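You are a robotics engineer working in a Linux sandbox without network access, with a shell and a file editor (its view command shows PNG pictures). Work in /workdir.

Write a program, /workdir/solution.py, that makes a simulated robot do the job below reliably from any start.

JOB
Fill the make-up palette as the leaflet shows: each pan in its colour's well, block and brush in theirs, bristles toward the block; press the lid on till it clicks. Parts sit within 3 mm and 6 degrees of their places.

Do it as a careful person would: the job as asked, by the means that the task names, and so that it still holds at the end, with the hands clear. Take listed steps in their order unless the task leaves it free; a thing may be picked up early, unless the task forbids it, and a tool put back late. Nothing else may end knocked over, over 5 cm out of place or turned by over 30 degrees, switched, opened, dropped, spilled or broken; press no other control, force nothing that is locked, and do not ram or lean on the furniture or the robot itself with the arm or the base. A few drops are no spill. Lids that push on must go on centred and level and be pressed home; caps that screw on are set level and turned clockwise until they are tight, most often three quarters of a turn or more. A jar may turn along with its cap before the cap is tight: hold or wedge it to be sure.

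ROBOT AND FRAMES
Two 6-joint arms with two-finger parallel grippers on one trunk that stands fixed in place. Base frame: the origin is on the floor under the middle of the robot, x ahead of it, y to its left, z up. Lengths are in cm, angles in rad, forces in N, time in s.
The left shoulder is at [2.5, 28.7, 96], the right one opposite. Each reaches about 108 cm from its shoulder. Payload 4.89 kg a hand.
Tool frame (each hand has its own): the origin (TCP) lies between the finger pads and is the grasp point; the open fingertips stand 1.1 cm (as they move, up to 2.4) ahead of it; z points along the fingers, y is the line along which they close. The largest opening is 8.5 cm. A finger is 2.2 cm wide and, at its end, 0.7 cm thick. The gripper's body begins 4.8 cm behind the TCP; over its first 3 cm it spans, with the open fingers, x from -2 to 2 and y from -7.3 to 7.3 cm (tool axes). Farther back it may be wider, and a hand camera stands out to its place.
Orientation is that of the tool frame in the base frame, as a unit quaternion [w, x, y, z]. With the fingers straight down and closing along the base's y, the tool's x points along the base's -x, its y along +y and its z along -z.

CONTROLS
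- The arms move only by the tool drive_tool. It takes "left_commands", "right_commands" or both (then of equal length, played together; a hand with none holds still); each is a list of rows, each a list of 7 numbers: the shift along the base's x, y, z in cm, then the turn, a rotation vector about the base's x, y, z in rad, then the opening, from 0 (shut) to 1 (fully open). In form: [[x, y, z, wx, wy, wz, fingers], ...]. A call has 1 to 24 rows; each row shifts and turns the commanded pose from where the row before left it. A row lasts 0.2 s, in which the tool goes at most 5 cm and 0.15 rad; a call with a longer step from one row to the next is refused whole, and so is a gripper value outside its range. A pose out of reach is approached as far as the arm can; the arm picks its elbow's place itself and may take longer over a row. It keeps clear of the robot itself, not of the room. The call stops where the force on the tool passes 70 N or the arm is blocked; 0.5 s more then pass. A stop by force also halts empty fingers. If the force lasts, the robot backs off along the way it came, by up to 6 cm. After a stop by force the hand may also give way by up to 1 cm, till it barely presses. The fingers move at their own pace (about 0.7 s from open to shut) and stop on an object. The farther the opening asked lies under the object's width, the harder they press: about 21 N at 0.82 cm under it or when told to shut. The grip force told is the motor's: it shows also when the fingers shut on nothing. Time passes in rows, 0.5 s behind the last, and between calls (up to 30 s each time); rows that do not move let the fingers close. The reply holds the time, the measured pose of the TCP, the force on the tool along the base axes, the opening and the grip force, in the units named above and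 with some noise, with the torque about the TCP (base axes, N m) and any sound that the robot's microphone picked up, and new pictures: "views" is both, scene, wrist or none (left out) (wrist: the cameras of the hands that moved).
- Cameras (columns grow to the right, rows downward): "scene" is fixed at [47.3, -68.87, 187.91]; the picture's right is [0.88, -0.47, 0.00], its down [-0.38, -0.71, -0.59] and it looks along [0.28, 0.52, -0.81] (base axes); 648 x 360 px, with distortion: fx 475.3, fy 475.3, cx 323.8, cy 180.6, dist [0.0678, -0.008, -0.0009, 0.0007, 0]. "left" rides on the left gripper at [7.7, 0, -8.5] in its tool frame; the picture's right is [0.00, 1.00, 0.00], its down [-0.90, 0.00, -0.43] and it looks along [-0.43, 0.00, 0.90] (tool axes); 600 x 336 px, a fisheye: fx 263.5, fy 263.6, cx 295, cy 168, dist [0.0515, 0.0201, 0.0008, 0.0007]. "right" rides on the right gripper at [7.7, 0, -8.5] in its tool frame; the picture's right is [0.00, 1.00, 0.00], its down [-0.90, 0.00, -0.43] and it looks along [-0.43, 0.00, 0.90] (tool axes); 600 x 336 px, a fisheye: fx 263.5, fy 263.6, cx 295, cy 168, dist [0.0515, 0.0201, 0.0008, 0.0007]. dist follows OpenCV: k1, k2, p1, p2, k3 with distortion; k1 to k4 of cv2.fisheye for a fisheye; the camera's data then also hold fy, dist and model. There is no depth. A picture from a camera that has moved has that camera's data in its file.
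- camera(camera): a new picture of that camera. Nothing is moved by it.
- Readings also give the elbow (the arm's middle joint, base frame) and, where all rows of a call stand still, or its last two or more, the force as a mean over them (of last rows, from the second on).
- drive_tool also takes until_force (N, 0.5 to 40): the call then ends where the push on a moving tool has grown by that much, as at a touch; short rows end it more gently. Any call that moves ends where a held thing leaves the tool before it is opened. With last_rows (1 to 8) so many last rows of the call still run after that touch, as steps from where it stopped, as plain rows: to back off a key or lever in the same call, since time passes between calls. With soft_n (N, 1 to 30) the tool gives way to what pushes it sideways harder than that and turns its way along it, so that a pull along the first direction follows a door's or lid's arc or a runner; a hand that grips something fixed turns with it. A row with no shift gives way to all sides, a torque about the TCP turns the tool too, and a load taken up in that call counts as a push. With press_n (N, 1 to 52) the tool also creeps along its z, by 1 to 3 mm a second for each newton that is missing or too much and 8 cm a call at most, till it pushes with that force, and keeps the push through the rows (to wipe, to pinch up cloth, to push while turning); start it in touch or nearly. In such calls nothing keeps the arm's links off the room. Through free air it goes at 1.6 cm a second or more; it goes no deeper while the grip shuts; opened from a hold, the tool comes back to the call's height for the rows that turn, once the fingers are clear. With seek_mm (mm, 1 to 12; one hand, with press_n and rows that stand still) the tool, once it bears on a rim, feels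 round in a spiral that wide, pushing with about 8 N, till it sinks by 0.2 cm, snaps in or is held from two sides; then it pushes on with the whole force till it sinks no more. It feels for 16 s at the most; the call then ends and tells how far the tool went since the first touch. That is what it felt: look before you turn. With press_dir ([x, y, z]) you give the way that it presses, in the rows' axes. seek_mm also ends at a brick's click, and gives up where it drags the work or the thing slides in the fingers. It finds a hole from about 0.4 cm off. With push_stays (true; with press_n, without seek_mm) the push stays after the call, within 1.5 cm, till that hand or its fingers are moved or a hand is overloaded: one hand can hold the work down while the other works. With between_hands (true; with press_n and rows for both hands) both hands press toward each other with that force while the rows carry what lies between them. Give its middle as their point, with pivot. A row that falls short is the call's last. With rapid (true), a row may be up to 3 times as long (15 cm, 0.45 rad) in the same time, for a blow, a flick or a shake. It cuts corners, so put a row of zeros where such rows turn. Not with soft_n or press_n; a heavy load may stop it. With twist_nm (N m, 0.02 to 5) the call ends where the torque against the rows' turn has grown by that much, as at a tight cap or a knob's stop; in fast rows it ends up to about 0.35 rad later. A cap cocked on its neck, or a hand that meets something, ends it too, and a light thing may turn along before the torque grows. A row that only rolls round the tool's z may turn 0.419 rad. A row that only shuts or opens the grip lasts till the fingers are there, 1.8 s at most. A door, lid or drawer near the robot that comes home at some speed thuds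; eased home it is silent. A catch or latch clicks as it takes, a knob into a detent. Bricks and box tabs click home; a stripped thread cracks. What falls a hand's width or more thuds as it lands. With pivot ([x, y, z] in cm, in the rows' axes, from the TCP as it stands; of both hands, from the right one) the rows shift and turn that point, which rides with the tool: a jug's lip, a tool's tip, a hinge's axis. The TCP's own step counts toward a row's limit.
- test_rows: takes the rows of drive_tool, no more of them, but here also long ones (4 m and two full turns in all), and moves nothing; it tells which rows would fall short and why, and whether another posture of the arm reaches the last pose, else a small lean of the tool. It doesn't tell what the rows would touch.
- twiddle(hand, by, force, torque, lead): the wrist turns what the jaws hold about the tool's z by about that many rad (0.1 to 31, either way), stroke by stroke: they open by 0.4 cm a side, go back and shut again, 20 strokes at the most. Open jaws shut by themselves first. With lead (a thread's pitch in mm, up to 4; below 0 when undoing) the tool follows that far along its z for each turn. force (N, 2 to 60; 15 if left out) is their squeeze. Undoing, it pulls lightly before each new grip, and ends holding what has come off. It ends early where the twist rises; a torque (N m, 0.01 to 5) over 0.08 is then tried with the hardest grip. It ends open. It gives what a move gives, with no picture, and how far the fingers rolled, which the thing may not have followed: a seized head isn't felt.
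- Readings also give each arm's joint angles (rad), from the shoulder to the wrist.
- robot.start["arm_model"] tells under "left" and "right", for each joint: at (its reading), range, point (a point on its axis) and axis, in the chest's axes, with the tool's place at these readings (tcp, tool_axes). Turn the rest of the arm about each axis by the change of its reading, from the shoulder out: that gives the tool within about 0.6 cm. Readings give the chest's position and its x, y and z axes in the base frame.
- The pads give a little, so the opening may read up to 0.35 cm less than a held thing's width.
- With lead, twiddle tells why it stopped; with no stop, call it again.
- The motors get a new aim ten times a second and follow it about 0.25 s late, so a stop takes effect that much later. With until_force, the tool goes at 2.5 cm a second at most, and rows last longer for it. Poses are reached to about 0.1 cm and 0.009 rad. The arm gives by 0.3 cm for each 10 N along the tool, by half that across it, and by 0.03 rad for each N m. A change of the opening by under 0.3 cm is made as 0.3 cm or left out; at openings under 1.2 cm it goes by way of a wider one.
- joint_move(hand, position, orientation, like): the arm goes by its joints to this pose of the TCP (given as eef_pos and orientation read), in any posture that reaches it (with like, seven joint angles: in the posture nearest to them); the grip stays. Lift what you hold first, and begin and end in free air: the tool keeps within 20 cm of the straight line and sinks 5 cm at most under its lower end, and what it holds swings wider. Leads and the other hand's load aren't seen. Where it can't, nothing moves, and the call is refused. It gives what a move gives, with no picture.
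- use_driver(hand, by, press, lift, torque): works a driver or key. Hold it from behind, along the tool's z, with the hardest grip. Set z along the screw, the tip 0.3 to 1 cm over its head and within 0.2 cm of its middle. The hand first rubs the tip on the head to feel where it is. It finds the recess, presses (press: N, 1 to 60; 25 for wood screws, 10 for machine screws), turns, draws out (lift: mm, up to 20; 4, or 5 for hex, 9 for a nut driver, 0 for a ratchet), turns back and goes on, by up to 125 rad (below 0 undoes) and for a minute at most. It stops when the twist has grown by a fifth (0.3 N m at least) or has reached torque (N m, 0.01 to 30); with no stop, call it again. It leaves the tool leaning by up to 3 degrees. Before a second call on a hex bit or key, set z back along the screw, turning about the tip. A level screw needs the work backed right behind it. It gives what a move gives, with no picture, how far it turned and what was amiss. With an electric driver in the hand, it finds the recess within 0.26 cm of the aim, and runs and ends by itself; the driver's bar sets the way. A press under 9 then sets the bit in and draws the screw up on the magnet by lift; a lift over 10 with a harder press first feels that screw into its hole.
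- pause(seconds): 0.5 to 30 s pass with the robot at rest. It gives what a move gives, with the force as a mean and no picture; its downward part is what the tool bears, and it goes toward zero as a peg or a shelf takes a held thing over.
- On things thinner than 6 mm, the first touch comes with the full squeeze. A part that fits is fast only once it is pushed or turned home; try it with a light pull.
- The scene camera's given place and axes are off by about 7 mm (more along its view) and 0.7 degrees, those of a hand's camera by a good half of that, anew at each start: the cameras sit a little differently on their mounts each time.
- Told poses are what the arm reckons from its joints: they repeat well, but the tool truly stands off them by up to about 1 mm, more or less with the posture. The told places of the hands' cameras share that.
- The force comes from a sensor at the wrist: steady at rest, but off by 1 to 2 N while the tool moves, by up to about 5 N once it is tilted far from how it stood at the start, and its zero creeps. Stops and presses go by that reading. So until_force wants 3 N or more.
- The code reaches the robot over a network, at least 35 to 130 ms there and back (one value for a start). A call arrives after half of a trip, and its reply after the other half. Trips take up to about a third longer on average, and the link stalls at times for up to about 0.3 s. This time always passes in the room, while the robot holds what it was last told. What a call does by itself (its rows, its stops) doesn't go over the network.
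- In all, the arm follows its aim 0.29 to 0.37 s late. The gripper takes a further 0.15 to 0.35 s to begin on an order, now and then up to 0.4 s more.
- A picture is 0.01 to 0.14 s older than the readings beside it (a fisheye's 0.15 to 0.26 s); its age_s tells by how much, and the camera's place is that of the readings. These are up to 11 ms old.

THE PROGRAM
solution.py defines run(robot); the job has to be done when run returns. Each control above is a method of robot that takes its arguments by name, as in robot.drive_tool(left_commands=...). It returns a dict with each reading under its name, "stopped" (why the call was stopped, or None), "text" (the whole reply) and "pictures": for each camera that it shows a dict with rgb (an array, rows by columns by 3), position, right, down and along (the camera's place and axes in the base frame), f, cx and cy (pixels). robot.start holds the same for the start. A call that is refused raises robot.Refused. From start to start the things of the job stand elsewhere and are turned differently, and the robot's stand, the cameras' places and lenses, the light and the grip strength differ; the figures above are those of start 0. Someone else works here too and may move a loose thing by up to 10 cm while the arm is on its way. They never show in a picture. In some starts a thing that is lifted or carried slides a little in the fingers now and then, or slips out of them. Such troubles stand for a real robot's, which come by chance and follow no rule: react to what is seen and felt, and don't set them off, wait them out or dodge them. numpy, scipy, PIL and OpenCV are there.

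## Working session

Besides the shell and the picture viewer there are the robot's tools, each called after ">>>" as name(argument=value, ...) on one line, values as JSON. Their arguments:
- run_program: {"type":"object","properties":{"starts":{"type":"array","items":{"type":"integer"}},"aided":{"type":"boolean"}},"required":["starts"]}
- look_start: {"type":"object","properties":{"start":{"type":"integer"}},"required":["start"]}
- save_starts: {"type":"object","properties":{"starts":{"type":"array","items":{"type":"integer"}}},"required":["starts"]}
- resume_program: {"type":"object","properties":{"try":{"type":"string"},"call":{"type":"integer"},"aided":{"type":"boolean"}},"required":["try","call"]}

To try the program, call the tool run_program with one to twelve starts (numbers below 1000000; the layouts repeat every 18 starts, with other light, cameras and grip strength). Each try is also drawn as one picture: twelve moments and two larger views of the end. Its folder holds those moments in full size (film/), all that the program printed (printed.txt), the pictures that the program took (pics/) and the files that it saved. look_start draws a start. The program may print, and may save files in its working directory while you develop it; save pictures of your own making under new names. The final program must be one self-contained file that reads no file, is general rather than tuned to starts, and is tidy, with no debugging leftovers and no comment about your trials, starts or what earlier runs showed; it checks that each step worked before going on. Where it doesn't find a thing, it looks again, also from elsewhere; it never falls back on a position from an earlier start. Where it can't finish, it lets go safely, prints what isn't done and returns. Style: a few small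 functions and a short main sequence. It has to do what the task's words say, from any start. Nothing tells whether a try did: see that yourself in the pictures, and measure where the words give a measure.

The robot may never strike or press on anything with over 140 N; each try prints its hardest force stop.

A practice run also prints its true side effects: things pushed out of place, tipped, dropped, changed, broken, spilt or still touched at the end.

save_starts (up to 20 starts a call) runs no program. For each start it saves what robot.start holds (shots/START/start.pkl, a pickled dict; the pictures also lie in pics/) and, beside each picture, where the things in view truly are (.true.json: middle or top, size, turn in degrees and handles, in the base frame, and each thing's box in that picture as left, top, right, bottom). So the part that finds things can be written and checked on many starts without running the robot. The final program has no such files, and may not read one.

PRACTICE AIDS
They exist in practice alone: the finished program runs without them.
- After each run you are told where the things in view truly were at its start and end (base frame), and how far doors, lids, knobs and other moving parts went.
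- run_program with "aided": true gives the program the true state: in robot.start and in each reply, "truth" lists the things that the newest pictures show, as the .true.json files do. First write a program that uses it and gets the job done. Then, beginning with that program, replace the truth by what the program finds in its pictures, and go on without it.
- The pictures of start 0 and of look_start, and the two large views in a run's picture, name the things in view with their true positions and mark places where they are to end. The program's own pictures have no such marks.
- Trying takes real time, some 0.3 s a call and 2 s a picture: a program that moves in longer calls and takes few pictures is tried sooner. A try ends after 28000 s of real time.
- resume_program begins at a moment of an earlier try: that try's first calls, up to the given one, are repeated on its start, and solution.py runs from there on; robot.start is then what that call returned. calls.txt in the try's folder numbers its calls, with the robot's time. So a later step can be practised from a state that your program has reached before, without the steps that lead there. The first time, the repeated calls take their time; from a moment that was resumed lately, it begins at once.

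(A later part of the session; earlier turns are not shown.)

```bash
cd /workdir/src; cat c_scene.py d_arm.py
```

```text
# ---------------------------------------------------------------- the table top

class Scene:
    """Where each thing was last seen, and what is already in its place."""

    def __init__(self):
        self.height, self.poses, self.sightings, self.seated = USUAL_TABLE, {}, {}, set()
        self.spots = np.zeros((0, 3))

    def seat(self, name):
        return self.poses['case'] @ flat(*SEAT[name])

    def missing(self):
        return [name for name in PARTS if name not in self.seated]

    def off_seat(self, name, pose):
        """How far (cm) and by what angle a pose is from the thing's place."""
        offset = inverse(self.seat(name)) @ pose
        return np.linalg.norm(offset[:3, 3]), max(abs(wrap(yaw_of(offset), SAME_AFTER[name])), lean_of(offset))

    def within(self, points, names, margin=0.0):
        hit = np.zeros(points.shape[:-1], bool)
        for name in self.poses.keys() & names:
            local = apply(inverse(self.poses[name]), points)
            if name == 'leaflet':
                hit |= (local[..., 0] > 0.5) & (np.abs(local[..., 1]) < LEAFLET_HALF_WIDTH + 0.3 * local[..., 0] - 1)
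            else:
                hit |= outside(local, np.array(SIZE[name]) / 2) < margin
        return hit

    def support(self, point):
        """The height of what a part lies on there."""
        for names, rise in ((TRAYS, TRAY_FLOOR), (['case'], PLATE_TOP), (['lid'], SIZE['lid'][2])):
            if self.within(point, names):
                return self.height + rise
        return self.height

    def obstacles(self, name, points):
        """How far points are from one thing. Heights are better known than places, so they count more."""
        pose = self.seat(name) if name in self.seated else self.poses[name]
        local = apply(inverse(pose), points)
        if name == 'leaflet':
            front = local[:, 2] * np.tan(np.radians(LEAFLET_LEAN)) - local[:, 0]
            return np.maximum(front, np.abs(local[:, 1]) - LEAFLET_HALF_WIDTH) - 0.3

        def box(half, top, centre=(0, 0)):
            return np.maximum(outside(local, half, centre), 3 * (local[:, 2] - top))

        half, top = np.array(SIZE[name]) / 2, SIZE[name][2]
        if name in TRAYS:
            rim = outside(local, half - 1.5) - 1.5
            wall = np.maximum(np.abs(rim + TRAY_WALL / 2) - TRAY_WALL / 2, 3 * (local[:, 2] - top))
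            return np.minimum(wall, box(half, TRAY_FLOOR - 0.1))
        if name == 'case':
            return np.min([box(half, top - 0.15)] + [box(PEG_HALF, PEG_TOP, peg) + 0.2 for peg in PEGS], axis=0)
        if name == 'lid':
            return np.minimum(box(half, top), box(HANDLE_HALF, HANDLE_TOP))
        if name == 'brush':
            return box((BRISTLE_TIP / 2 + half[0] / 2, half[1]), top, (BRISTLE_TIP / 2 - half[0] / 2, 0))
        return box(half, top)

    def clearance(self, points, but=None):
        """The least distance from points to the table or to anything on it, except one thing."""
        gaps = [self.obstacles(name, points).min() for name in self.poses if name != but]
        return min(gaps + [3 * (points[:, 2].min() - self.height + 0.1)])

    def find_fixtures(self, views):
        """The leaflet, the trays and the lid, and the bare spots of table where a part can be put down."""
        case = self.poses['case'][:3, 3]

        def area(shift, half, height, step=0.25):
            points = plane(case + (*shift, 0), half, self.height + height, step)
            return points, self.within(points, ['case'], 0.3)

        self.keep('leaflet', *search_leaflet(views, *area((12, 0), (14, 45), 0)), least=0.25)
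        for name, side in zip(TRAYS, (1, -1)):
            score, pose = search_tray(views, *area((-3, 28 * side), (30, 27), 1))
            self.keep(name, score, fit(views, pose, tray_model, (0.8, 0.4, 0.2))[0], least=0.4)
        for view in views:
            pose = search_lid([view], *area(view.spot(self.height)[:2] - case[:2], (20, 29), HANDLE_TOP - 0.3, 0.2))[1]
            pose, share = fit([view], pose, lid_model, (1, 0.5, 0.3, 0.15))
            if self.keep('lid', share, pose, least=0.55):
                break
        points, _ = area((-10, 0), (24, 45), 0, 1)
        bare = np.max([(np.abs(warmth(view.colours(points)) - 1.05) < 0.45) & view.sees(points) for view in views], axis=0)
        self.spots = points[::2, ::2][minimum_filter(bare, 7, mode='constant')[::2, ::2]]

    def keep(self, name, score, pose, least):
        log('keep', name, f'{score:.2f}', pstr(pose), terr(name, pose))  # dev
        if score >= least:
            self.poses[name] = pose
        return score >= least

    def candidates(self, view, half, names):
        """Likely places of these parts in one view, as name, score and pose."""
        for group in ([name for name in names if name in PANS], ['block'], ['brush']):
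            if group and group[0] in names:
                height = self.height + TRAY_FLOOR / 2 + mark(group[0])
                points = plane(view.spot(height), half, height, 0.2 if group == ['brush'] else 0.1)
                skip = self.within(points, ['leaflet']) | self.within(points, self.seated, 0.3)
                if group == ['brush']:
                    score, pose = search_brush([view], points, skip)
                    yield 'brush', 1.4 * score, pose
                else:
                    case = self.within(points, ['case'])
                    yield from search_squares(view, points, np.array([case, ~case]) & ~skip, group)

    def rest(self, name, view, pose):
        """Slide a pose along the line of sight until the part lies on what is beneath it."""
        point = apply(pose, (0, 0, mark(name)))
        ray = (view.eye() - point) / (view.eye() - point)[2]
        return flat(*ray * (self.support(point) - pose[2, 3])) @ pose

    def find_parts(self, views, half, names):
        """Note where the views show these parts, up to `half` from their middles. Gives those that they show."""
        sighted = {name: [] for name in names}
        for view in views:
            for name, score, pose in self.candidates(view, half, names):
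                if score > 0.15:
                    reaches = (0.7,) * (name == 'brush') + (0.4, 0.2, 0.1)
                    pose, share = fit([view], self.rest(name, view, pose), MODEL[name], reaches)
                    known = name in self.poses and distance(pose, self.poses[name]) < 1.5
                    if share > 0.75 or not self.within(pose[:3, 3], ['case']):
                        sighted[name].append((score * share * plainness(view, pose, name) + 0.15 * known, view, pose))
        found = []
        for name, sightings in sighted.items():
            score, _, pose = max(sightings, key=lambda sighting: sighting[0], default=(0, 0, 0))
            if score > (0.35 if name in self.poses or name == 'white' else 0.2):
                self.note(name, pose, [view for _, view, other in sightings if distance(other, pose) < 1.5])
                found.append(name)
            log(' part', name, f'{score:.2f}', *((pstr(self.poses[name]), terr(name, self.poses[name])) if name in found else ('-',)))  # dev
            DEV['score'] = {**DEV.get('score', {}), name: score}  # dev
        return found

    def follow(self, name, view):
        """Refit a thing to a picture. Tells whether it is still about where it was."""
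        model = case_model(self.seated) if name == 'case' else MODEL[name]
        pose, share = fit([view], self.poses[name], model, (0.8, 0.4, 0.2, 0.1))
        log(' follow', name, f'{share:.2f}', mstr(inverse(self.poses[name]) @ pose), terr(name, pose))  # dev
        found = share > (0.55 if name in ('lid', 'brush') else 0.7) and (name not in PARTS or shows(view, pose, name))
        if found:
            self.poses[name] = pose
        return found

    def sits(self, name, views):
        """Whether pictures show a part in its place. Where its edges aren't clear, what was felt counts."""
        pose, share = fit(views, self.seat(name), MODEL[name], (0.4, 0.2, 0.1), SPACE if views[1:] else LEVEL)
        off, angle = self.off_seat(name, pose)
        log(' sits', name, f'{share:.2f} {off:.2f} {angle:.1f}', [int(shows(v, self.seat(name), name)) for v in views], mstr(inverse(self.seat(name)) @ pose), terr(name, self.seat(name)))  # dev
        placed = off < (0.5 if name == 'block' else 0.33) and angle < 6 if share > 0.6 else name in self.seated
        return placed and any(shows(view, self.seat(name), name) for view in views)

    def note(self, name, pose, views):
        """Fit a part to these views and to earlier ones; two of them tell whether it lies flat."""
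        earlier = self.sightings.get(name, []) if name in self.poses and distance(pose, self.poses[name]) < 1.5 else []
        self.sightings[name] = (earlier + views)[-3:]
        self.poses[name] = pose
        if len(self.sightings[name]) > 1:
            free, share = fit(self.sightings[name], pose, MODEL[name], (0.6, 0.4, 0.2, 0.1), SPACE)
            if share > 0.8 and name != 'brush' and (lean_of(free) > 12 or abs(free[2, 3] - pose[2, 3]) > 0.6):
                self.poses[name] = free

    def forget(self, name):
        self.poses.pop(name, None)
        self.sightings.pop(name, None)
        self.seated.discard(name)


def mark(name):
    """The height of what a search goes by: the brush's middle and the others' top."""
    return SIZE[name][2] / (2 if name == 'brush' else 1)


def plainness(view, pose, name):
    """The share of a pan's or the block's top that has one colour; an empty well has a dot in it."""
    if name == 'brush':
        return 1
    if name in PANS and colour_name(face_colour(view, pose, SIZE[name][2])) != name:
        return 0
    face = np.log(view.colours(apply(pose, grid(*[0.36 * SIZE[name][0]] * 2, 0.1) + (0, 0, SIZE[name][2]))))
    return np.mean(np.abs(face - np.median(face, axis=(0, 1))).max(-1) < 0.33) ** 2


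def shows(view, pose, name):
    """Whether a picture has the part's colours at this pose; for the brush, a dark handle and a warm tuft."""
    if name == 'brush':
        handle, tuft = view.colours(apply(pose, [(-1.5, 0, 1), (BRISTLE_TIP - 0.8, 0, 0.8)]))
        return handle.mean() < 0.65 and warmth(handle) < 0.7 < warmth(tuft)
    return plainness(view, pose, name) > 0.68 and likeness(face_colour(view, pose, SIZE[name][2]), name) > 0.08
# ------------------------------------------------------------------- the arms

DOWN = turn('y', 180)
FULL_OPENING = 8.52
TRAVEL = 5.0


class Trouble(Exception):
    """A step didn't work as meant."""


def tool_axes(yaw, tilt, roll=0):
    """Fingers down; tilted, they point along `yaw` and the camera sinks."""
    return turn('ZYX', (yaw, -tilt, roll)) @ DOWN


def hand_points(gap):
    """Points on the fingers, the knuckles, the body and the camera, in the tool frame."""
    tip, sides = tip_length(gap), (-1, 1)
    fingers = [(x, side * (gap / 2 + share * thick), tip - back)
               for back, thick in ((0, 0.7), (0.4, 0.8), (0.8, 0.9), (1.4, 1.1), (3, 1.7), (4.5, 3.2))
               for x in np.linspace(-1.1, 1.1, 5) for share in (0, 0.5, 1) for side in sides]
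    knuckles = [(2 * x, side * (6.35 + 0.11 * gap), z) for x in sides for side in sides for z in (-5.5, -7.8)]
    body = [(4.2 * np.cos(a), 4.2 * np.sin(a), z) for a in np.arange(8) * np.pi / 4 for z in (-7, -14, -22)]
    camera = [(x, y, -7.3) for x in (6, 9.5) for y in (-2, 0, 2)]
    return np.array(fingers + knuckles + body + camera)


def raised(pose, by):
    return flat(0, 0, by) @ pose


class Arm:
    def __init__(self, robot, side, scene):
        self.robot, self.side, self.scene = robot, side, scene
        self.reading, self.opening, self.partner = robot.start, 1.0, None
        self.mount, self.white, self.clicked = np.eye(4), 200, False
        self.camera = inverse(self.pose()) @ View(robot.start['pictures'][side]).told
        model = robot.start['arm_model'][side]
        points, axes = np.array(model['point']), np.array(model['axis'])

        def link(one, other, axis):
            return np.linalg.norm(np.cross(points[one] - points[other], axes[axis]))

        self.shoulder = points[0] + robot.start['chest position']
        self.span, self.wrist = link(3, 1, 1) + link(4, 3, 1), link(5, 6, 6)
        self.offset, self.hand = (points[5] - points[0]) @ axes[1], abs((model['tcp'] - points[5]) @ axes[6])
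        self.outward = 1 if side == 'left' else -1

    def pose(self):
        w, x, y, z = self.reading[self.side + '_orientation']
        return frame(self.reading[self.side + '_eef_pos'], Rotation.from_quat((x, y, z, w)).as_matrix())

    def gap(self):
        return self.reading[self.side + '_finger_gap']

    def holds(self, width):
        return width - 0.7 < self.gap() < width + 0.25 and self.reading[self.side + '_finger_force'] > 1

    def heading(self, pose):
        x, y, _ = pose[:3, 3] - self.hand * pose[:3, 2] - self.shoulder
        return np.degrees(np.arctan2(y, x) - np.arcsin(self.offset / max(np.hypot(x, y), 20)))

    def reaches(self, pose):
        """Whether the arm gets there without stretching out fully or winding up its wrist."""
        heading = self.heading(pose)
        elbow_axis = np.array([-np.sin(np.radians(heading)), np.cos(np.radians(heading)), 0])
        wrist = np.cross(pose[:3, 2], elbow_axis)
        wrist /= np.linalg.norm(wrist)
        arm = pose[:3, 3] - self.hand * pose[:3, 2] - self.wrist * wrist - self.offset * elbow_axis - self.shoulder
        return np.linalg.norm(arm) < self.span - 1.3 and abs(wrap(yaw_of(pose @ frame(axes=DOWN)) - heading)) < 150

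    def angles(self, pose):
        """Yaw, tilt and roll, with the yaw counted the way that the wrist winds."""
        yaw, pitch, roll = Rotation.from_matrix(pose[:3, :3] @ DOWN).as_euler('ZYX', degrees=True)
        return np.array([self.heading(pose) + wrap(yaw - self.heading(pose)), -pitch, roll])

    def line(self, start, end, step=4.5):
        """Poses from one to another, a row apart."""
        first, last = (np.r_[pose[:3, 3], self.angles(pose)] for pose in (start, end))
        count = int(max(np.linalg.norm((last - first)[:3]) / step, np.linalg.norm((last - first)[3:]) / 7.5)) + 1
        return [frame(row[:3], tool_axes(*row[3:])) for row in np.linspace(first, last, count + 1)[1:]]

    def drive(self, poses, rest=0, picture=False, **options):
        """Go through poses, a row each, then stand for `rest` rows. Gives why it stopped early, or None."""
        rows = []
        for before, after in zip([self.pose()] + poses, poses):
            spin = Rotation.from_matrix(after[:3, :3] @ before[:3, :3].T).as_rotvec()
            rows.append([*(after - before)[:3, 3].tolist(), *spin.tolist(), self.opening])
        rows += [[0, 0, 0, 0, 0, 0, self.opening]] * rest
        for first in range(0, len(rows), 24):
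            if picture and first + 24 >= len(rows):
                options['views'] = 'wrist'
            try:
                self.reading = self.robot.drive_tool(**{self.side + '_commands': rows[first:first + 24]}, **options)
            except self.robot.Refused as refusal:
                raise Trouble(f'the {self.side} hand refused a move: {refusal}') from refusal
            self.clicked |= any(sound in str(self.reading.get('heard')) for sound in ('click', 'snap'))
            if self.reading['stopped']:
                return self.reading['stopped']

    def set_gap(self, gap):
        self.opening = float(min(gap / FULL_OPENING, 1))
        self.drive([], rest=1)

    def view(self):
        return View(self.reading['pictures'][self.side], self.mount, self.white, self.pose(), self.gap())

    def lifted(self, pose, height):
        """The pose, raised if need be until the hand is that far above the table."""
        lowest = apply(pose, hand_points(self.gap()))[:, 2].min()
        return raised(pose, max(self.scene.height + height - lowest, 0))

    def route(self, goal, height):
        """Up, across and down; nearer to the robot where the leaflet is in the way."""
        start, hand = self.pose(), hand_points(max(self.gap(), self.opening * FULL_OPENING))
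        ends = [self.lifted(pose, height) for pose in (start, goal)]
        for back in (0, 6, 12, 18):
            corners = [start, ends[0]] + [flat(-back, 0, 0) @ pose for pose in ends] + [ends[1], goal]
            poses = [pose for one, other in zip(corners, corners[1:]) if not np.allclose(one, other)
                     for pose in self.line(one, other)]
            points = np.vstack([apply(pose, hand) for pose in poses + [goal]])
            clear = 'leaflet' not in self.scene.poses or self.scene.obstacles('leaflet', points).min() > 0
            if clear and all(self.reaches(pose) for pose in poses[1:-1]):
                break
        return poses

    def go(self, goal, height=TRAVEL, picture=False):
        self.partner.park()
        return self.travel(goal, height, picture)

    def travel(self, goal, height=TRAVEL, picture=False):
        """Go to a pose over everything on the table and check that the hand got there."""
        for _ in range(2):
            stopped = self.drive(self.route(goal, height), rest=3 * picture, picture=picture)
            if stopped:
                raise Trouble(f'the {self.side} hand was stopped: {stopped}')
            error = inverse(goal) @ self.pose()
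            if np.linalg.norm(error[:3, 3]) < 0.5 and np.linalg.norm(error[:3, :3] - np.eye(3)) < 0.06:
                return self.view() if picture else None
            log('short', self.side, mstr(error), self.angles(goal).round(), goal[:3, 3].round(1))  # dev
        raise Trouble(f'the {self.side} hand fell short')

    def vantage(self, point, away, yaw=0, tilt=0):
        """A free pose from which the camera looks at a point, as near to this yaw and tilt as there is."""
        hand = hand_points(FULL_OPENING)
        choices = itertools.product(range(-60, 61, 15), range(0, 50, 5), (0, 3, 6, 10))
        for swing, more, farther in sorted(choices, key=lambda choice: abs(choice[0]) / 2 + choice[1] + 2 * choice[2]):
            axes = tool_axes(yaw + swing, tilt + more)
            pose = frame(point - axes @ apply(self.camera, (0, 0, away + farther)), axes)
            points = apply(pose, hand)
            if self.reaches(pose) and points[:, 2].min() > self.scene.height + 4.2 and self.scene.clearance(points) > 1:
                return pose
        raise Trouble(f'the {self.side} hand has no view of {np.round(point[:2])}')

    def look(self, point, away, yaw=0, tilt=0):
        self.opening = 1.0
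        return self.go(self.vantage(np.asarray(point), away, yaw, tilt), picture=True)

    def park(self):
        goal = frame((48, 42 * self.outward, self.scene.height + 22), tool_axes(0, 0))
        if distance(self.pose(), goal) > 3:
            self.travel(goal)

    def lower(self, goal, force, step):
        """Move slowly to a pose. Tells whether the hand met something first."""
        return bool(self.drive(self.line(self.pose(), goal, step), until_force=force))

    def rub(self, over, inner, outer):
        """From a touch, press lightly and go round a spiral about a pose, so that a held thing finds its opening."""
        centre = raised(over, self.pose()[2, 3] - over[2, 3] - 0.12)
        radii = np.sqrt(np.linspace(inner ** 2, outer ** 2, round(440 * (outer ** 2 - inner ** 2)) + 2))
        self.drive([centre] + [frame(turn('z', 4500 * r)[:, 0] * r) @ centre for r in radii] + [centre])
```

```bash
cd /workdir/src; cat e_plan.py f_steps.py
```

```text
# ------------------------------------------------------------------- planning

# `tool` is the tool in the thing's frame once it is held, `skew` how the thing turns as the fingers shut.
Grip = namedtuple('Grip', 'tool skew width opening cost')
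Stance = namedtuple('Stance', 'cost arm grip pose')
Move = namedtuple('Move', 'cost arm grip source target final')
HOVER = 3.2


def make_grips(yaw, centre, height, width, cost, twist=0, roll=0):
    """One way to hold a thing, at all tilts. The fingertips' lowest corner is at `height`."""
    spread = width / np.cos(np.radians(twist)) + 2.2 * abs(np.tan(np.radians(twist))) + 0.02 * abs(roll)
    height += (spread / 2 + 0.7) * abs(np.sin(np.radians(roll)))
    skew = frame((*centre, 0.6), turn('ZX', (twist, roll))) @ flat(-centre[0], -centre[1], -0.6)
    for tilt, play in itertools.product(range(0, 41, 5), (0.9, 0.5)):
        axes, corner = tool_axes(0, tilt), np.array([0.026 * tilt - 1.1, 0, height])
        tool = flat(*centre, 0, yaw) @ frame(corner - axes @ (1.1, 0, tip_length(width)), axes)
        strain = 0.02 * tilt + 0.05 * max(tilt - 20, 0) + 1.5 * (play < 0.8) + 0.06 * abs(twist) + 0.15 * abs(roll)
        yield Grip(tool, skew, width, spread + play, cost + strain)


def grips(name, final):
    """The ways to hold a thing, easiest first; with `final`, those fit to set it into its place."""
    width = SIZE[name][1]
    if name == 'lid':
        ways = [(0, (0, 0), 2.6, 2 * HANDLE_HALF[1], 0)]
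    elif name == 'brush' and final:
        ways = [(yaw, (0.43, 0), 0.2, width, 0) for yaw in (0, 180)]
    elif name == 'brush':
        ways = [(yaw, (along, 0), 0.2, width, 0.3 * abs(along), twist, roll) for yaw in (0, 180)
                for along in (-1.3, 0, 1.3) for twist in (-35, -20, 0, 20, 35) for roll in (-15, 0, 15)]
        ways += [(yaw, (0, 0), 0.9, width, 3) for yaw in (0, 180)]
        ways += [(yaw, (1.1, aside), 0.2, BRISTLE_TIP + 2.5, 6) for yaw in (90, -90) for aside in (-0.5, 0, 0.5)]
    elif final:
        ways = [(0, (0, 0), 0.58, width, 0), (0, (0, 0), 0.95, width, 4 if name in PANS else 1.5)]
    else:
        ways = [(0, (along, 0), height, width, 2 * abs(along) + 4 * (height > 0.9), twist)
                for along in (-0.7, 0, 0.7) for height in (0.3, 0.95) for twist in (-20, 0, 20)]
    return sorted((grip for way in ways for grip in make_grips(*way)), key=lambda grip: grip.cost)


def variants(name, pose):
    return [pose @ flat(0, 0, 0, yaw) for yaw in range(0, 360, SAME_AFTER[name])]


def cheapest(options):
    return min(filter(None, options), key=lambda option: option.cost, default=None)


def stance(arm, name, pose, grip, taking, banned=()):
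    """How the arm best takes the thing at a pose with this grip, or lets it go there."""
    options = []
    for variant in variants(name, pose):
        tool = variant @ grip.skew @ grip.tool if taking else variant @ grip.tool
        tried = any(np.abs(tool - other).max() < 0.2 for other in banned)
        if not tried and arm.reaches(tool) and arm.reaches(raised(tool, HOVER)):
            room = arm.scene.clearance(apply(tool, hand_points(grip.opening if taking else grip.width + 0.5)), but=name)
            if room > 0.05:
                winding = abs(arm.angles(tool)[0] - arm.heading(tool)) / 200
                options.append(Stance(6 * max(0.5 - room, 0) + winding, arm, grip, variant))
    return cheapest(options)


def direct(name, pose, endings, banned=()):
    """The best single move from a pose into the thing's place."""
    best = None
    for end in endings:
        if not best or end.cost + end.grip.cost < best.cost:
            start = stance(end.arm, name, pose, end.grip, True, banned)
            if start:
                move = Move(end.grip.cost + start.cost + end.cost, end.arm, end.grip, start.pose, end.pose, True)
                best = cheapest([best, move])
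    return best


def bare_spot(arms, name):
    """A spot of table with room all round that both arms reach well."""
    scene = arms[0].scene
    room = np.min([scene.obstacles(other, scene.spots) for other in scene.poses if other != name], axis=0)
    stretch = np.max([np.linalg.norm(scene.spots[:, :2] - arm.shoulder[:2], axis=1) for arm in arms], axis=0)
    return scene.spots[np.argmin(stretch + 12 * np.maximum(6 - room, 0))]


def relay(arms, name, endings, banned):
    """The best move to a bare spot from where a second move ends in the thing's place."""
    scene, best = arms[0].scene, None
    stops = [flat(*bare_spot(arms, name), yaw_of(scene.seat(name)) + yaw) for yaw in range(0, SAME_AFTER[name], 30)]
    onward = [1.5 + getattr(direct(name, stop, endings), 'cost', 20) for stop in stops]
    for grip, arm in itertools.product(grips(name, False), arms):
        if best and grip.cost + min(onward) > best.cost:
            break
        start = stance(arm, name, scene.poses[name], grip, True, banned)
        for stop, later in zip(stops, onward):
            end = start and stance(arm, name, stop, grip, False)
            if end:
                best = cheapest([best, Move(grip.cost + start.cost + end.cost + later, arm, grip, start.pose, end.pose, False)])
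    return best


def plan(arms, name, banned):
    """The next move of a thing: into its place, or to a spot from where that is easier."""
    scene = arms[0].scene
    endings = [end for grip in grips(name, True) for arm in arms if (end := stance(arm, name, scene.seat(name), grip, False))]
    best = direct(name, scene.poses[name], endings, banned) if lean_of(scene.poses[name]) < 12 else None
    easiest = min((end.cost + end.grip.cost for end in endings), default=0)
    if name != 'lid' and (not best or best.cost > easiest + 2):
        best = cheapest([best, relay(arms, name, endings, banned)])
    if not best:
        raise Trouble(f'no way to take the {name}')
    return best
# ---------------------------------------------------------------------- looking

def middle(pose):
    return pose[:3, 3].copy()


def locate_case(robot, arm):
    """Find the case from afar, then from close by."""
    scene = arm.scene
    table = plane((85, 5), (30, 45), scene.height + PLATE_TOP, 0.3)
    score, pose = search_case(View(robot.camera(camera='scene')['pictures']['scene']), table, range(-180, 180, 3))
    for centre in [middle(pose)] * int(score > 0.45) + [(80, y, scene.height) for y in (10, -10, 30)]:
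        view = arm.look(centre, 26)
        score, pose = search_case(view, plane(centre, (26, 26), scene.height + PLATE_TOP, 0.25), range(-180, 180, 3))
        pose, share = fit([view], pose, case_model(), (0.8, 0.5, 0.3, 0.2), SPACE)
        log('case', f'{score:.2f} {share:.2f}', pstr(pose), terr('case', pose))  # dev
        if share > 0.7:
            scene.poses['case'] = flat(*middle(pose), yaw_of(pose))
            scene.height = pose[2, 3]
            return
    raise Trouble('the case is not to be seen')


def feel_height(arm):
    """Touch the case's plate between its wells, which tells the table's height."""
    scene = arm.scene
    spot = apply(scene.poses['case'], (-2.8, 2.2 * np.sign(np.sin(np.radians(yaw_of(scene.poses['case'])))), PLATE_TOP))
    tools = [flat(*spot) @ grip.tool for grip in make_grips(0, (0, 0), 0, 0, 0)]
    tool = next((tool for tool in tools if arm.reaches(raised(tool, HOVER))), tools[-1])
    arm.opening = 0.0
    arm.go(raised(tool, 2))
    arm.lower(raised(tool, -2), 3, 0.15)
    arm.drive([], rest=2)
    height = apply(arm.pose(), hand_points(0))[:, 2].min() - PLATE_TOP
    log('height', height, scene.height, arm.angles(tool).round(), arm.reading[arm.side + '_contact_force'])  # dev
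    arm.drive([raised(arm.pose(), 3)])
    if abs(height - scene.height) > 1:
        raise Trouble('the case was not felt where it was seen')
    scene.height = scene.poses['case'][2, 3] = height


def overlook(arm, closely=False):
    """Pictures of this arm's side of the table."""
    spots = ((-16, 20), (-3, 20), (8, 20), (8, 35), (-3, 36), (-16, 35)) if closely else ((-12, 27), (5, 27))
    views = []
    for ahead, aside in spots:
        with suppress(Trouble):
            point = middle(arm.scene.poses['case']) + (ahead, aside * arm.outward, 0)
            views.append(arm.look(point, *((18, 0, 15) if closely else (27,))))
    return views


def tune_camera(arm, views):
    """Learn how the hand's camera sits, and the colour of the light, from these and more pictures of the empty case."""
    scene, close = arm.scene, []
    for yaw, tilt in ((-50, 0), (0, 25), (50, 0), (25, 15), (-25, 15), (0, 0)):
        close.append(arm.look(middle(scene.poses['case']), 20, yaw * arm.outward, tilt))
        if len(close) >= 3:
            mount, case, agreeing = calibrate(views + close, scene.poses['case'])
            log('mount', arm.side, mstr(mount), pstr(case), terr('case', case), len(agreeing))  # dev
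            if len(agreeing) >= 4 and close[-1] in agreeing:
                arm.mount, scene.poses['case'] = mount, case
                arm.white = plate_colour([view for view in close if view in agreeing], case)
                for view in views:
                    view.white = arm.white
                return
    raise Trouble(f'the {arm.side} camera could not be tuned')


def front_view(arm):
    return arm.look(middle(arm.scene.poses['case']) - (17, 0, 0), 27)


def take_stock(scene, views):
    """Note all that is still loose on the table."""
    for name in scene.missing():
        scene.forget(name)
    scene.find_fixtures(views)
    scene.find_parts(views, (20, 29), scene.missing())


def set_up(robot, arms):
    """Measure the table and the cameras against the case; begin anew if it is moved meanwhile."""
    for _ in range(5):
        try:
            locate_case(robot, arms[1])
            feel_height(arms[1])
            views = []
            for arm in arms[::-1]:
                side = overlook(arm)
                tune_camera(arm, side)
                views += side
            return take_stock(arms[0].scene, [front_view(arms[0])] + views)
        except Trouble as trouble:
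            print(f'Once more: {trouble}.')
            log('TROUBLE', trouble)  # dev
    raise Trouble('the table could not be measured')


def find_case(arm):
    """Look at the case from above, and around for it if it has been moved. Gives the last view."""
    scene = arm.scene
    for away in (22, 30, 24, 33, 22):
        last = scene.poses['case']
        view = arm.look(middle(last), away)
        if scene.follow('case', view):
            return view
        around = plane(middle(last), (28, 28), scene.height + PLATE_TOP, 0.25)
        score, pose = search_case(view, around, yaw_of(last) + np.arange(-60, 61, 2))
        log('case', f'{score:.2f}', pstr(pose), terr('case', pose))  # dev
        if score > 0.3:
            scene.poses['case'] = pose
    raise Trouble('the case is not to be seen')


def inspect(arm):
    """Look at the case from three sides and note which parts sit in it. Gives the views."""
    scene = arm.scene
    views = [find_case(arm)]
    case = scene.poses['case']
    for yaw in (-50, 50):
        view = arm.look(middle(case), 22, yaw, 10)
        if not scene.follow('case', view):
            raise Trouble('the case is not where it was')
        view.mount = inverse(view.told) @ case @ inverse(scene.poses['case']) @ view.told @ view.mount
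        views.append(view)
        scene.poses['case'] = case
    scene.seated = {name for name in PARTS if scene.sits(name, views)}
    return views


def survey(arms, closely):
    """Look over the whole table anew."""
    views = inspect(arms[0])
    take_stock(arms[0].scene, [front_view(arms[0])] + views + overlook(arms[0], closely) + overlook(arms[1], closely))


# ------------------------------------------------------------ taking and placing

def nearest(name, pose, other):
    """Of the poses that look alike, the one most like another."""
    return min(variants(name, pose), key=lambda variant: np.abs(variant - other)[:3, :3].sum())


def aim(move, name):
    """Hover over the thing and look at it closely. Gives its pose, or None if the grip no longer fits."""
    arm, grip, scene = move.arm, move.grip, move.arm.scene
    arm.opening = min(grip.opening / FULL_OPENING, 1)
    view = arm.go(raised(move.source @ grip.skew @ grip.tool, HOVER), picture=True)
    near = [other for other in scene.missing() if other in scene.poses and distance(scene.poses[other], move.source) < 6]
    if name not in scene.find_parts([view], (11, 11), near) and not scene.follow(name, view):
        raise Trouble(f'the {name} is not where it was')
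    source = nearest(name, scene.poses[name], move.source)
    room = scene.clearance(apply(source @ grip.skew @ grip.tool, hand_points(grip.opening)), but=name)
    change = np.abs(source - move.source)
    log(' aim', mstr(inverse(move.source) @ source), f'room {room:.2f}')  # dev
    return source if room > 0 and change.max() < 0.8 and change[:3, :3].max() < 0.2 else None


def take(move, name, source, banned):
    """Go down round the thing and shut the fingers. Gives its pose in the tool's frame."""
    arm, grip = move.arm, move.grip
    tool = source @ grip.skew @ grip.tool
    arm.drive(arm.line(arm.pose(), raised(tool, 1.5), 1), rest=1)
    arm.lower(tool, 4, 0.25)
    log(' down', mstr(inverse(tool) @ arm.pose()), bool(arm.reading['stopped']), arm.reading[arm.side + '_contact_force'])  # dev
    if arm.pose()[2, 3] < tool[2, 3] + 0.25:
        arm.set_gap(grip.width - 0.9)
        log(' gap', arm.gap(), arm.reading[arm.side + '_finger_force'], arm.reading[arm.side + '_contact_force'])  # dev
        if arm.holds(grip.width):
            held = inverse(grip.tool)
            held[[0, 2], 3] = (inverse(arm.pose()) @ source @ grip.skew)[[0, 2], 3]
            return held
        arm.set_gap(grip.opening)
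    banned.append(tool)
    arm.drive([raised(arm.pose(), HOVER)])
    raise Trouble(f'the fingers did not get round the {name}')


def in_hand(view, name, held):
    """The thing's pose in the tool's frame; it may have slid along the pads or turned between them."""
    pose, share = fit([view], view.tool @ held, held_model(name), (0.5, 0.3, 0.15, 0.1), IN_FINGERS)
    log(' held', f'{share:.2f}', mstr(inverse(view.tool @ held) @ pose), terr(name, pose), 'gap', view.gap)  # dev
    return inverse(view.tool) @ pose if share > 0.5 else held


def sink(move, tool):
    """Lower the held thing; where it meets a rim, feel for the opening. Tells whether it went all the way down."""
    arm = move.arm
    arm.drive(arm.line(arm.pose(), raised(tool, 1.2), 1), rest=1)
    for spiral in [None] + [(0.04, 0.2), (0.16, 0.35)] * move.final:
        if spiral:
            arm.rub(tool, *spiral)
            log(' rub', mstr(flat(*-tool[:3, 3]) @ arm.pose() @ frame(axes=tool[:3, :3].T)), bool(arm.reading['stopped']), arm.reading[arm.side + '_contact_force'])  # dev
        arm.lower(raised(tool, -0.4), 4, 0.12)
        short = arm.pose()[2, 3] - tool[2, 3]
        log(' in', mstr(flat(*-tool[:3, 3]) @ arm.pose() @ frame(axes=tool[:3, :3].T)), bool(arm.reading['stopped']), arm.reading[arm.side + '_contact_force'])  # dev
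        if short < (0.22 if move.final else 0.6) or not arm.holds(move.grip.width):
            return True
    return False


def set_down(move, name, taken):
    """Carry the thing over its target, look at both, and lower it. Gives the target."""
    arm, scene, target, held = move.arm, move.arm.scene, move.target, taken
    for _ in range(3):
        view = arm.go(raised(target @ inverse(held), HOVER), TRAVEL + 1.5 * (name == 'lid'), picture=True)
        if not arm.holds(move.grip.width):
            raise Trouble(f'the {name} slipped out')
        if move.final:
            if not scene.follow('case', view):
                raise Trouble('the case is not where it was')
            target = nearest(name, scene.seat(name), target)
        held = in_hand(view, name, taken)
        arm.clicked = False
        if sink(move, target @ inverse(held)) and (name != 'lid' or press_home(arm, target @ inverse(held))):
            return target
    raise Trouble(f'the {name} does not go in')


def press_home(arm, tool):
    """Press the lid down till it clicks."""
    for force in (25, 38):
        arm.lower(raised(tool, -2), force, 0.15)
        log(' press', mstr(flat(*-tool[:3, 3]) @ arm.pose() @ frame(axes=tool[:3, :3].T)), arm.clicked, arm.reading[arm.side + '_contact_force'])  # dev
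        if arm.clicked:
            return True
    return False


def let_go(arm, grip):
    arm.set_gap(grip.width + 0.5)
    arm.drive(arm.line(arm.pose(), raised(arm.pose(), HOVER), 1.2), rest=3, picture=True)
    return arm.view()


def put_back(move, tool):
    """Lay what the hand still holds down where it was taken from, or else right below."""
    arm = move.arm
    if arm.holds(move.grip.width):
        with suppress(Trouble):
            arm.go(raised(tool, HOVER))
        arm.lower(raised(arm.pose(), -8), 4, 0.25)
    let_go(arm, move.grip)


def shift(arms, name, banned):
    """Make the thing's next move: into its place, or to where it is easier to take."""
    scene = arms[0].scene
    if name not in scene.poses:
        raise Trouble(f'the {name} is not to be seen')
    move = plan(arms, name, banned)
    log('MOVE', name, desc(move))  # dev
    source = aim(move, name)
    if source is None:
        return
    held = take(move, name, source, banned)
    scene.forget(name)
    taken_at = move.arm.pose()
    try:
        scene.poses[name] = set_down(move, name, held)
    except Trouble:
        put_back(move, taken_at)
        scene.poses[name] = source
        raise
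    view = let_go(move.arm, move.grip)
    if move.final:
        scene.seated.add(name)
        if name != 'lid' and not (scene.follow('case', view) and scene.sits(name, [view])):
            raise Trouble(f'the {name} does not sit in its place')


def fill(arms):
    """Work in the leaflet's order. After any trouble the table is looked over; what keeps failing waits till last."""
    scene, banned, failures, trouble = arms[0].scene, defaultdict(list), Counter(), None
    for _ in range(90):
        name = min(scene.missing() or ['lid'], key=lambda name: failures[name] // 4)
        if 'lid' in scene.seated or failures[name] >= 8:
            return
        if sum(failures.values()) >= 9: return log('NOTE abort')  # dev
        try:
            if trouble or name not in scene.poses:
                survey(arms, closely=failures[name] % 2 == 0)
                trouble = None
            elif name == 'lid':
                inspect(arms[0])
            if name not in scene.seated and not (name == 'lid' and scene.missing()):
                shift(arms, name, banned[name])
        except Trouble as error:
            print(f'Once more: {error}.')
            log('TROUBLE', error)  # dev
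            failures[name] += 1
            trouble = error


def run(robot):
    robot = Recorder(robot)  # dev
    scene = Scene()
    arms = [Arm(robot, side, scene) for side in ('left', 'right')]
    arms[0].partner, arms[1].partner = arms[1], arms[0]
    try:
        set_up(robot, arms)
        fill(arms)
    except Trouble as trouble:
        print(f'Stopped: {trouble}.')
    except Exception:  # dev
        log(traceback.format_exc()); print(traceback.format_exc())  # dev
    for arm in arms:
        with suppress(Trouble):
            arm.park()
    undone = [name for name in PARTS + ['lid'] if name not in scene.seated]
    print('Not in place: ' + ', '.join(undone) if undone else 'The palette is filled and shut.')
```

```bash
cd /workdir/src; cat dev.py mk.py 2>/dev/null; ls; ls ..; cat ../mk.py ../rp.py ../lg.py ../tl.py ../t27.py 2>/dev/null
```

```text
import pickle, traceback
DEV = {'t': 0, 'n': 0, 'truth': {}, 'out': []}
np.set_printoptions(suppress=True, linewidth=200)
def mstr(m): return f"{m[:3,3].round(2)} {np.degrees(Rotation.from_matrix(m[:3,:3]).as_rotvec()).round(1)}"
def pstr(p): return f"{p[:3,3].round(2)} yaw {yaw_of(p):.1f} lean {lean_of(p):.0f}"
def log(*a):
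    line = f"{DEV['n']:3d} {DEV['t']:4.0f}s " + ' '.join(map(str, a))
    if DEV.get('live'): open('log.txt', 'a').write(line + '\n')
    elif not DEV.get('quiet'): print(line)
def desc(m):
    a = m.arm.angles(m.source @ m.grip.skew @ m.grip.tool); b = m.arm.angles(m.target @ m.grip.tool)
    return f"{m.arm.side[0].upper()}{a[1]:.0f}/{a[0]:.0f}>{b[0]:.0f}c{m.cost:.1f}" + ('w' if m.grip.width > 5 else '') + (f'[tw{yaw_of(m.grip.skew):.0f} ro{lean_of(m.grip.skew):.0f}]' if not np.allclose(m.grip.skew, np.eye(4)) else '') + ('' if m.final else ' relay')
def terr(name, pose):
    t = DEV['truth'].get(name)
    if not t or name == 'leaflet': return ''
    mid = apply(pose, (1.1 * (name == 'brush'), 0, 0 if name in ('lid', 'case') else SIZE[name][2] / 2))
    e = mid - t['centre']
    if name in ('lid', 'case'): e[2] = pose[2, 3] - t['foot_top_z'][0]
    return f"E{e.round(2)} {wrap(yaw_of(pose) - t['yaw'] - 90 * (name == 'brush'), SAME_AFTER.get(name, 180)):.0f}" + (f" tilt{t['tilt']}" if t['tilt'] else '')
class Recorder:
    def __init__(s, robot):
        s.robot, s.start, s.Refused = robot, robot.start, robot.Refused
        DEV['live'] = type(robot).__name__ != 'Replay'
        s.note('start', {}, robot.start)
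    def note(s, name, kw, r):
        DEV['t'] = r.get('time_s', DEV['t'])
        for t in r.get('truth') or []:
            DEV['truth'][t['name'].replace(' pan', '').replace('palette ', '').replace('blending ', '').replace('lip ', '').replace(' refill', '')] = t
        if DEV['live']:
            slim = {**r, 'pictures': {k: {**p, 'rgb': None} for k, p in (r.get('pictures') or {}).items()}}
            pickle.dump((name, kw, slim), open('calls.pkl', 'ab'))
    def __getattr__(s, name):
        def call(**kw):
            r = getattr(s.robot, name)(**kw); DEV['n'] += 1; s.note(name, kw, r)
            if r.get('heard'): log('HEARD', r['heard'])
            return r
        return call
a_base.py
arm.py
b_see.py
c_scene.py
d_arm.py
dev.py
e_plan.py
f_steps.py
built.py
cal0.py
data
geo.py
lg.py
lib0.py
lib1.py
m1.py
m2.py
m3.py
mk.py
pics
rp.py
runs
shots
solution.py
src
src_013
start0
t1.py
t10.py
t11.py
t12.py
t13.py
t14.py
t15.py
t16.py
t17.py
t18.py
t19.py
t2.py
t20.py
t21.py
t22.py
t23.py
t24.py
t25.py
t26.py
t27.py
t28.py
t3.py
t4.py
t5.py
t6.py
t7.py
t8.py
t9.py
tl.py
tmp
import sys,glob,re
src='\n\n'.join(open(f).read() for f in sorted(glob.glob('/workdir/src/[a-z]_*.py')))
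if 'final' in sys.argv: src=''.join(l for l in src.splitlines(True) if not l.rstrip().endswith('# dev'))
else: src+='\n\n'+open('/workdir/src/dev.py').read()
compile(src,'solution.py','exec'); open('/workdir/solution.py','w').write(src); print(len(src.splitlines()),'lines')
from tl import *
import tl,os,re
def load(run):
    d=f'/workdir/runs/{run}'; f=open(d+'/calls.pkl','rb'); C=[]
    while True:
        try: C.append(pickle.load(f))
        except EOFError: break
    pics=sorted(glob.glob(d+'/pics/*.png'),key=lambda p:int(os.path.basename(p).split('_')[0]))
    pics=[p for p in pics if not os.path.basename(p).startswith('000')]; i=0
    for n,(name,kw,r) in enumerate(C):
        for k,p in r['pictures'].items():
            if n==0: p['file']=f'{d}/pics/000_{k}.png'
            else:
                p['file']=pics[i]; i+=1; assert p['file'].endswith(k+'.png'),(n,k,p['file'])
    return C
def full(r):
    for p in r['pictures'].values():
        if p['rgb'] is None: p['rgb']=np.array(Image.open(p['file']).convert('RGB'))
    return r
class Done(BaseException): pass
class Replay:
    class Refused(Exception): pass
    def __init__(s,C,upto=10**9): s.C=C; s.i=0; s.start=full(C[0][2]); s.upto=min(upto,len(C)-1)
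    def __getattr__(s,name):
        def call(**kw):
            s.i+=1
            if s.i>s.upto: raise Done()
            return full(s.C[s.i][2])
        return call
def source(run):
    """the run's own program as a module dict"""
    g={}; exec(compile(open(f'/workdir/runs/{run}/solution.py').read(),'sol','exec'),g); return g
def harvest(run,funcs,upto=10**9):
    """replay the run's own program; record the arguments and results of some functions"""
    import copy
    g=source(run); g['DEV']['quiet']=True; out=[]
    def wrapf(name,f):
        def w(*a,**k):
            rec=dict(f=name,n=g['DEV']['n'],truth=dict(g['DEV']['truth']),args=[pack(x) for x in a]); out.append(rec)
            r=f(*a,**k); rec['res']=pack(r); rec['after']=[pack(x) for x in a if type(x).__name__=='Scene']; return r
        return w
    def pack(x):
        t=type(x).__name__
        if t=='View': return dict(view=1,lens={**x.lens,'rgb':None},mount=x.mount.copy(),white=x.white,tool=x.tool,gap=x.gap)
        if t=='Scene': return dict(scene=1,poses={k:v.copy() for k,v in x.poses.items()},seated=set(x.seated),height=x.height)
        if t=='Move': return dict(move=1,side=x.arm.side,grip=x.grip._asdict(),source=x.source,target=x.target,final=x.final,scene=pack(x.arm.scene))
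        if t=='Arm': return x.side
        if isinstance(x,np.ndarray): return x.copy()
        if isinstance(x,list): return [pack(y) for y in x]
        return x
    for n in funcs: g[n]=wrapf(n,g[n])
    try: g['run'](Replay(load(run),upto))
    except Done: pass
    return out
def unview(d):
    return View({**d['lens'],'rgb':np.array(Image.open(d['lens']['file']).convert('RGB'))},d['mount'],d['white'],d['tool'],d['gap'])
def unscene(d):
    s=Scene(); s.poses=dict(d['poses']); s.seated=set(d['seated']); s.height=d['height']; return s
def draw(v,items,c,r=45,k=4,text=''):
    M=np.array([[-k,0,k*(r+c[0])],[0,-k,k*(r+c[1])]],float); im=cv2.warpAffine(v.rgb,M,(2*r*k,2*r*k),flags=cv2.INTER_CUBIC).clip(0,255).astype(np.uint8)
    for px,col in items:
        for p in px: cv2.circle(im,tuple(np.round((M@[*p,1])*8).astype(int)),9,col,-1,cv2.LINE_AA,3)
    cv2.putText(im,text,(3,14),0,.5,(255,255,0),1)
    return im
def modelpx(v,pose,model): return np.vstack([v.pixels(apply(pose,e[:,:3])) for e,_ in model(v,pose)])
def foundpx(v,pose,model,reach=.1): return np.vstack([find_edges(v,pose,e,s,reach)[1] for e,s in model(v,pose)])
if __name__=='__main__':
    for run in sys.argv[1:]:
        pickle.dump(harvest(run,['in_hand','follow_case','sits','aim','take_stock','set_down','take']),open(f'data/h{run}.pkl','wb'))
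import sys,re,glob
def brief(f,pat=None):
    out=[];cur='';prev=''
    for l in open(f):
        m=re.match(r'\s*(\d+)\s+(\d+)s (.*)',l.rstrip())
        if not m: cur+=' '+l.strip()[:150]; continue
        n,t,x=m.groups(); x=x.strip(); w=x.split()[0]
        nums=re.findall(r'-?\d+\.?\d*',x)
        if w=='MOVE': out.append(cur); cur=f'{n} {t}s '+x[5:]
        elif w=='in': cur+=f' i{nums[2]}'
        elif w=='press': cur+=f' press{nums[2]}'
        elif w=='down' and abs(float(nums[2]))>.1: cur+=f' down{nums[2]}'
        elif w=='gap' and nums[0] not in('2.81','1.0'): cur+=f' g{nums[0]}'
        elif w=='held' and (float(nums[0])<.7 or abs(float(nums[1]))>.25): cur+=f' h{nums[0]}/{nums[1]}'
        elif w=='follow' and (float(nums[0])<.78 or max(abs(float(nums[1])),abs(float(nums[2])))>.25): cur+=f' {x.split()[1]}:{nums[0]}/{nums[1]},{nums[2]}'
        elif w=='sits':
            many=x.count(',')>=2
            if '1' in x[x.index('['):x.index(']')] and (float(nums[1])>.22 or float(nums[2])>4 or float(nums[0])<.6) or not many and '[0]' in x: cur+=f' sits{"*"*many} {x.split()[1]} '+' '.join(nums[:3])+'[0]'*('[0]' in x)
        elif w in('TROUBLE','short','HEARD','Traceback','NOTE'): cur+=' !'+x.replace('TROUBLE ','').replace('the ','')[:(70 if w!='HEARD' else 14)].split(' right_')[0]
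        elif w=='keep' and 'leaflet' in x: cur+=' [survey]'
        elif w=='part' and x.endswith('-') and prev!='aim?': cur+=' -'+x.split()[1]
    out.append(cur); out.append(f'end {n} {t}s')
    return [o for o in out if not pat or re.search(pat,o)]
if __name__=='__main__':
    for f in sorted(glob.glob(f'runs/{sys.argv[1]}/log.txt')):
        print('==',f); print('\n'.join(brief(f,sys.argv[2] if len(sys.argv)>2 else None)))
import sys,pickle,glob,numpy as np,cv2
from PIL import Image
G={}
def build():
    return '\n\n'.join(open(f).read() for f in sorted(glob.glob('/workdir/src/[a-z]_*.py'))+['/workdir/src/dev.py'])
exec(compile(build(),'built.py','exec'),globals())
open('/workdir/built.py','w').write(build())
def toolpose(r,side):
    w,x,y,z=r[side+'_orientation']; return frame(r[side+'_eef_pos'],Rotation.from_quat([x,y,z,w]).as_matrix())
def mk(r,side=None,mount=np.eye(4),white=200):
    side=side or list(r['pictures'])[0]
    if side=='scene': return View(r['pictures'][side])
    return View(r['pictures'][side],mount,white,toolpose(r,side),r[side+'_finger_gap'])
def data(s): return pickle.load(open(f'/workdir/data/v{s}.pkl','rb'))
def truth(V):
    T={}
    for r in V.values():
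        for t in r['truth']: T[t['name'].replace(' pan','').replace('palette ','').replace('blending ','').replace('lip ','').replace(' refill','')]=t
    return T
def sheet(ims,n,f='tmp/sheet.png'):
    ims=[np.clip(i,0,255).astype(np.uint8) for i in ims]; ims=[np.dstack([i]*3) if i.ndim==2 else i for i in ims]
    while len(ims)%n: ims.append(np.zeros_like(ims[0]))
    Image.fromarray(np.vstack([np.hstack(ims[i:i+n]) for i in range(0,len(ims),n)])).save('/workdir/'+f)
np.set_printoptions(suppress=True,linewidth=200)

def mkc(r,c):
    side=list(r['pictures'])[0]; return mk(r,side,c[side],c['w'+side])
def tpose(T,n):
    t=T[n]; p=flat(*t['centre'][:2],t['foot_top_z'][0],t['yaw'])
    return p@flat(0,-1.1,0,90) if n=='brush' else p
from rp import *
for d in sorted(glob.glob('runs/'+sys.argv[1])):
    run=os.path.basename(d); C=load(run); T={}
    for n,(name,kw,r) in enumerate(C):
        if r.get('stopped') and 'left the tool' in r['stopped']:
            side='left' if 'left_commands' in kw else 'right'; rows=np.array(kw[side+'_commands']); k=int(re.search(r'row (\d+)',r['stopped'])[1])
            print(run,n,'row',k,'of',len(rows),'dt',round(r['time_s']-C[n-1][2]['time_s'],1),'from',C[n-1][2][side+'_eef_pos'],'at',r[side+'_eef_pos'],'gap',C[n-1][2][side+'_finger_gap'],r[side+'_finger_gap'],'F',C[n-1][2][side+'_finger_force'],r.get('heard'),'step',rows[max(k-4,0):k,:3].round(1).tolist())
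            before=dict(T); after={}
            for _,_,q in C[n:n+14]:
                for t in q.get('truth') or []: after[t['name']]=t
            for m,t in after.items():
                if m in before and np.abs(np.subtract(t['centre'],before[m]['centre'])).max()>.25: print('    ',m,before[m]['centre'],before[m]['yaw'],'->',t['centre'],t['yaw'],'tilt',t['tilt'],t['foot_top_z'])
        for t in r.get('truth') or []: T[t['name']]=t
```

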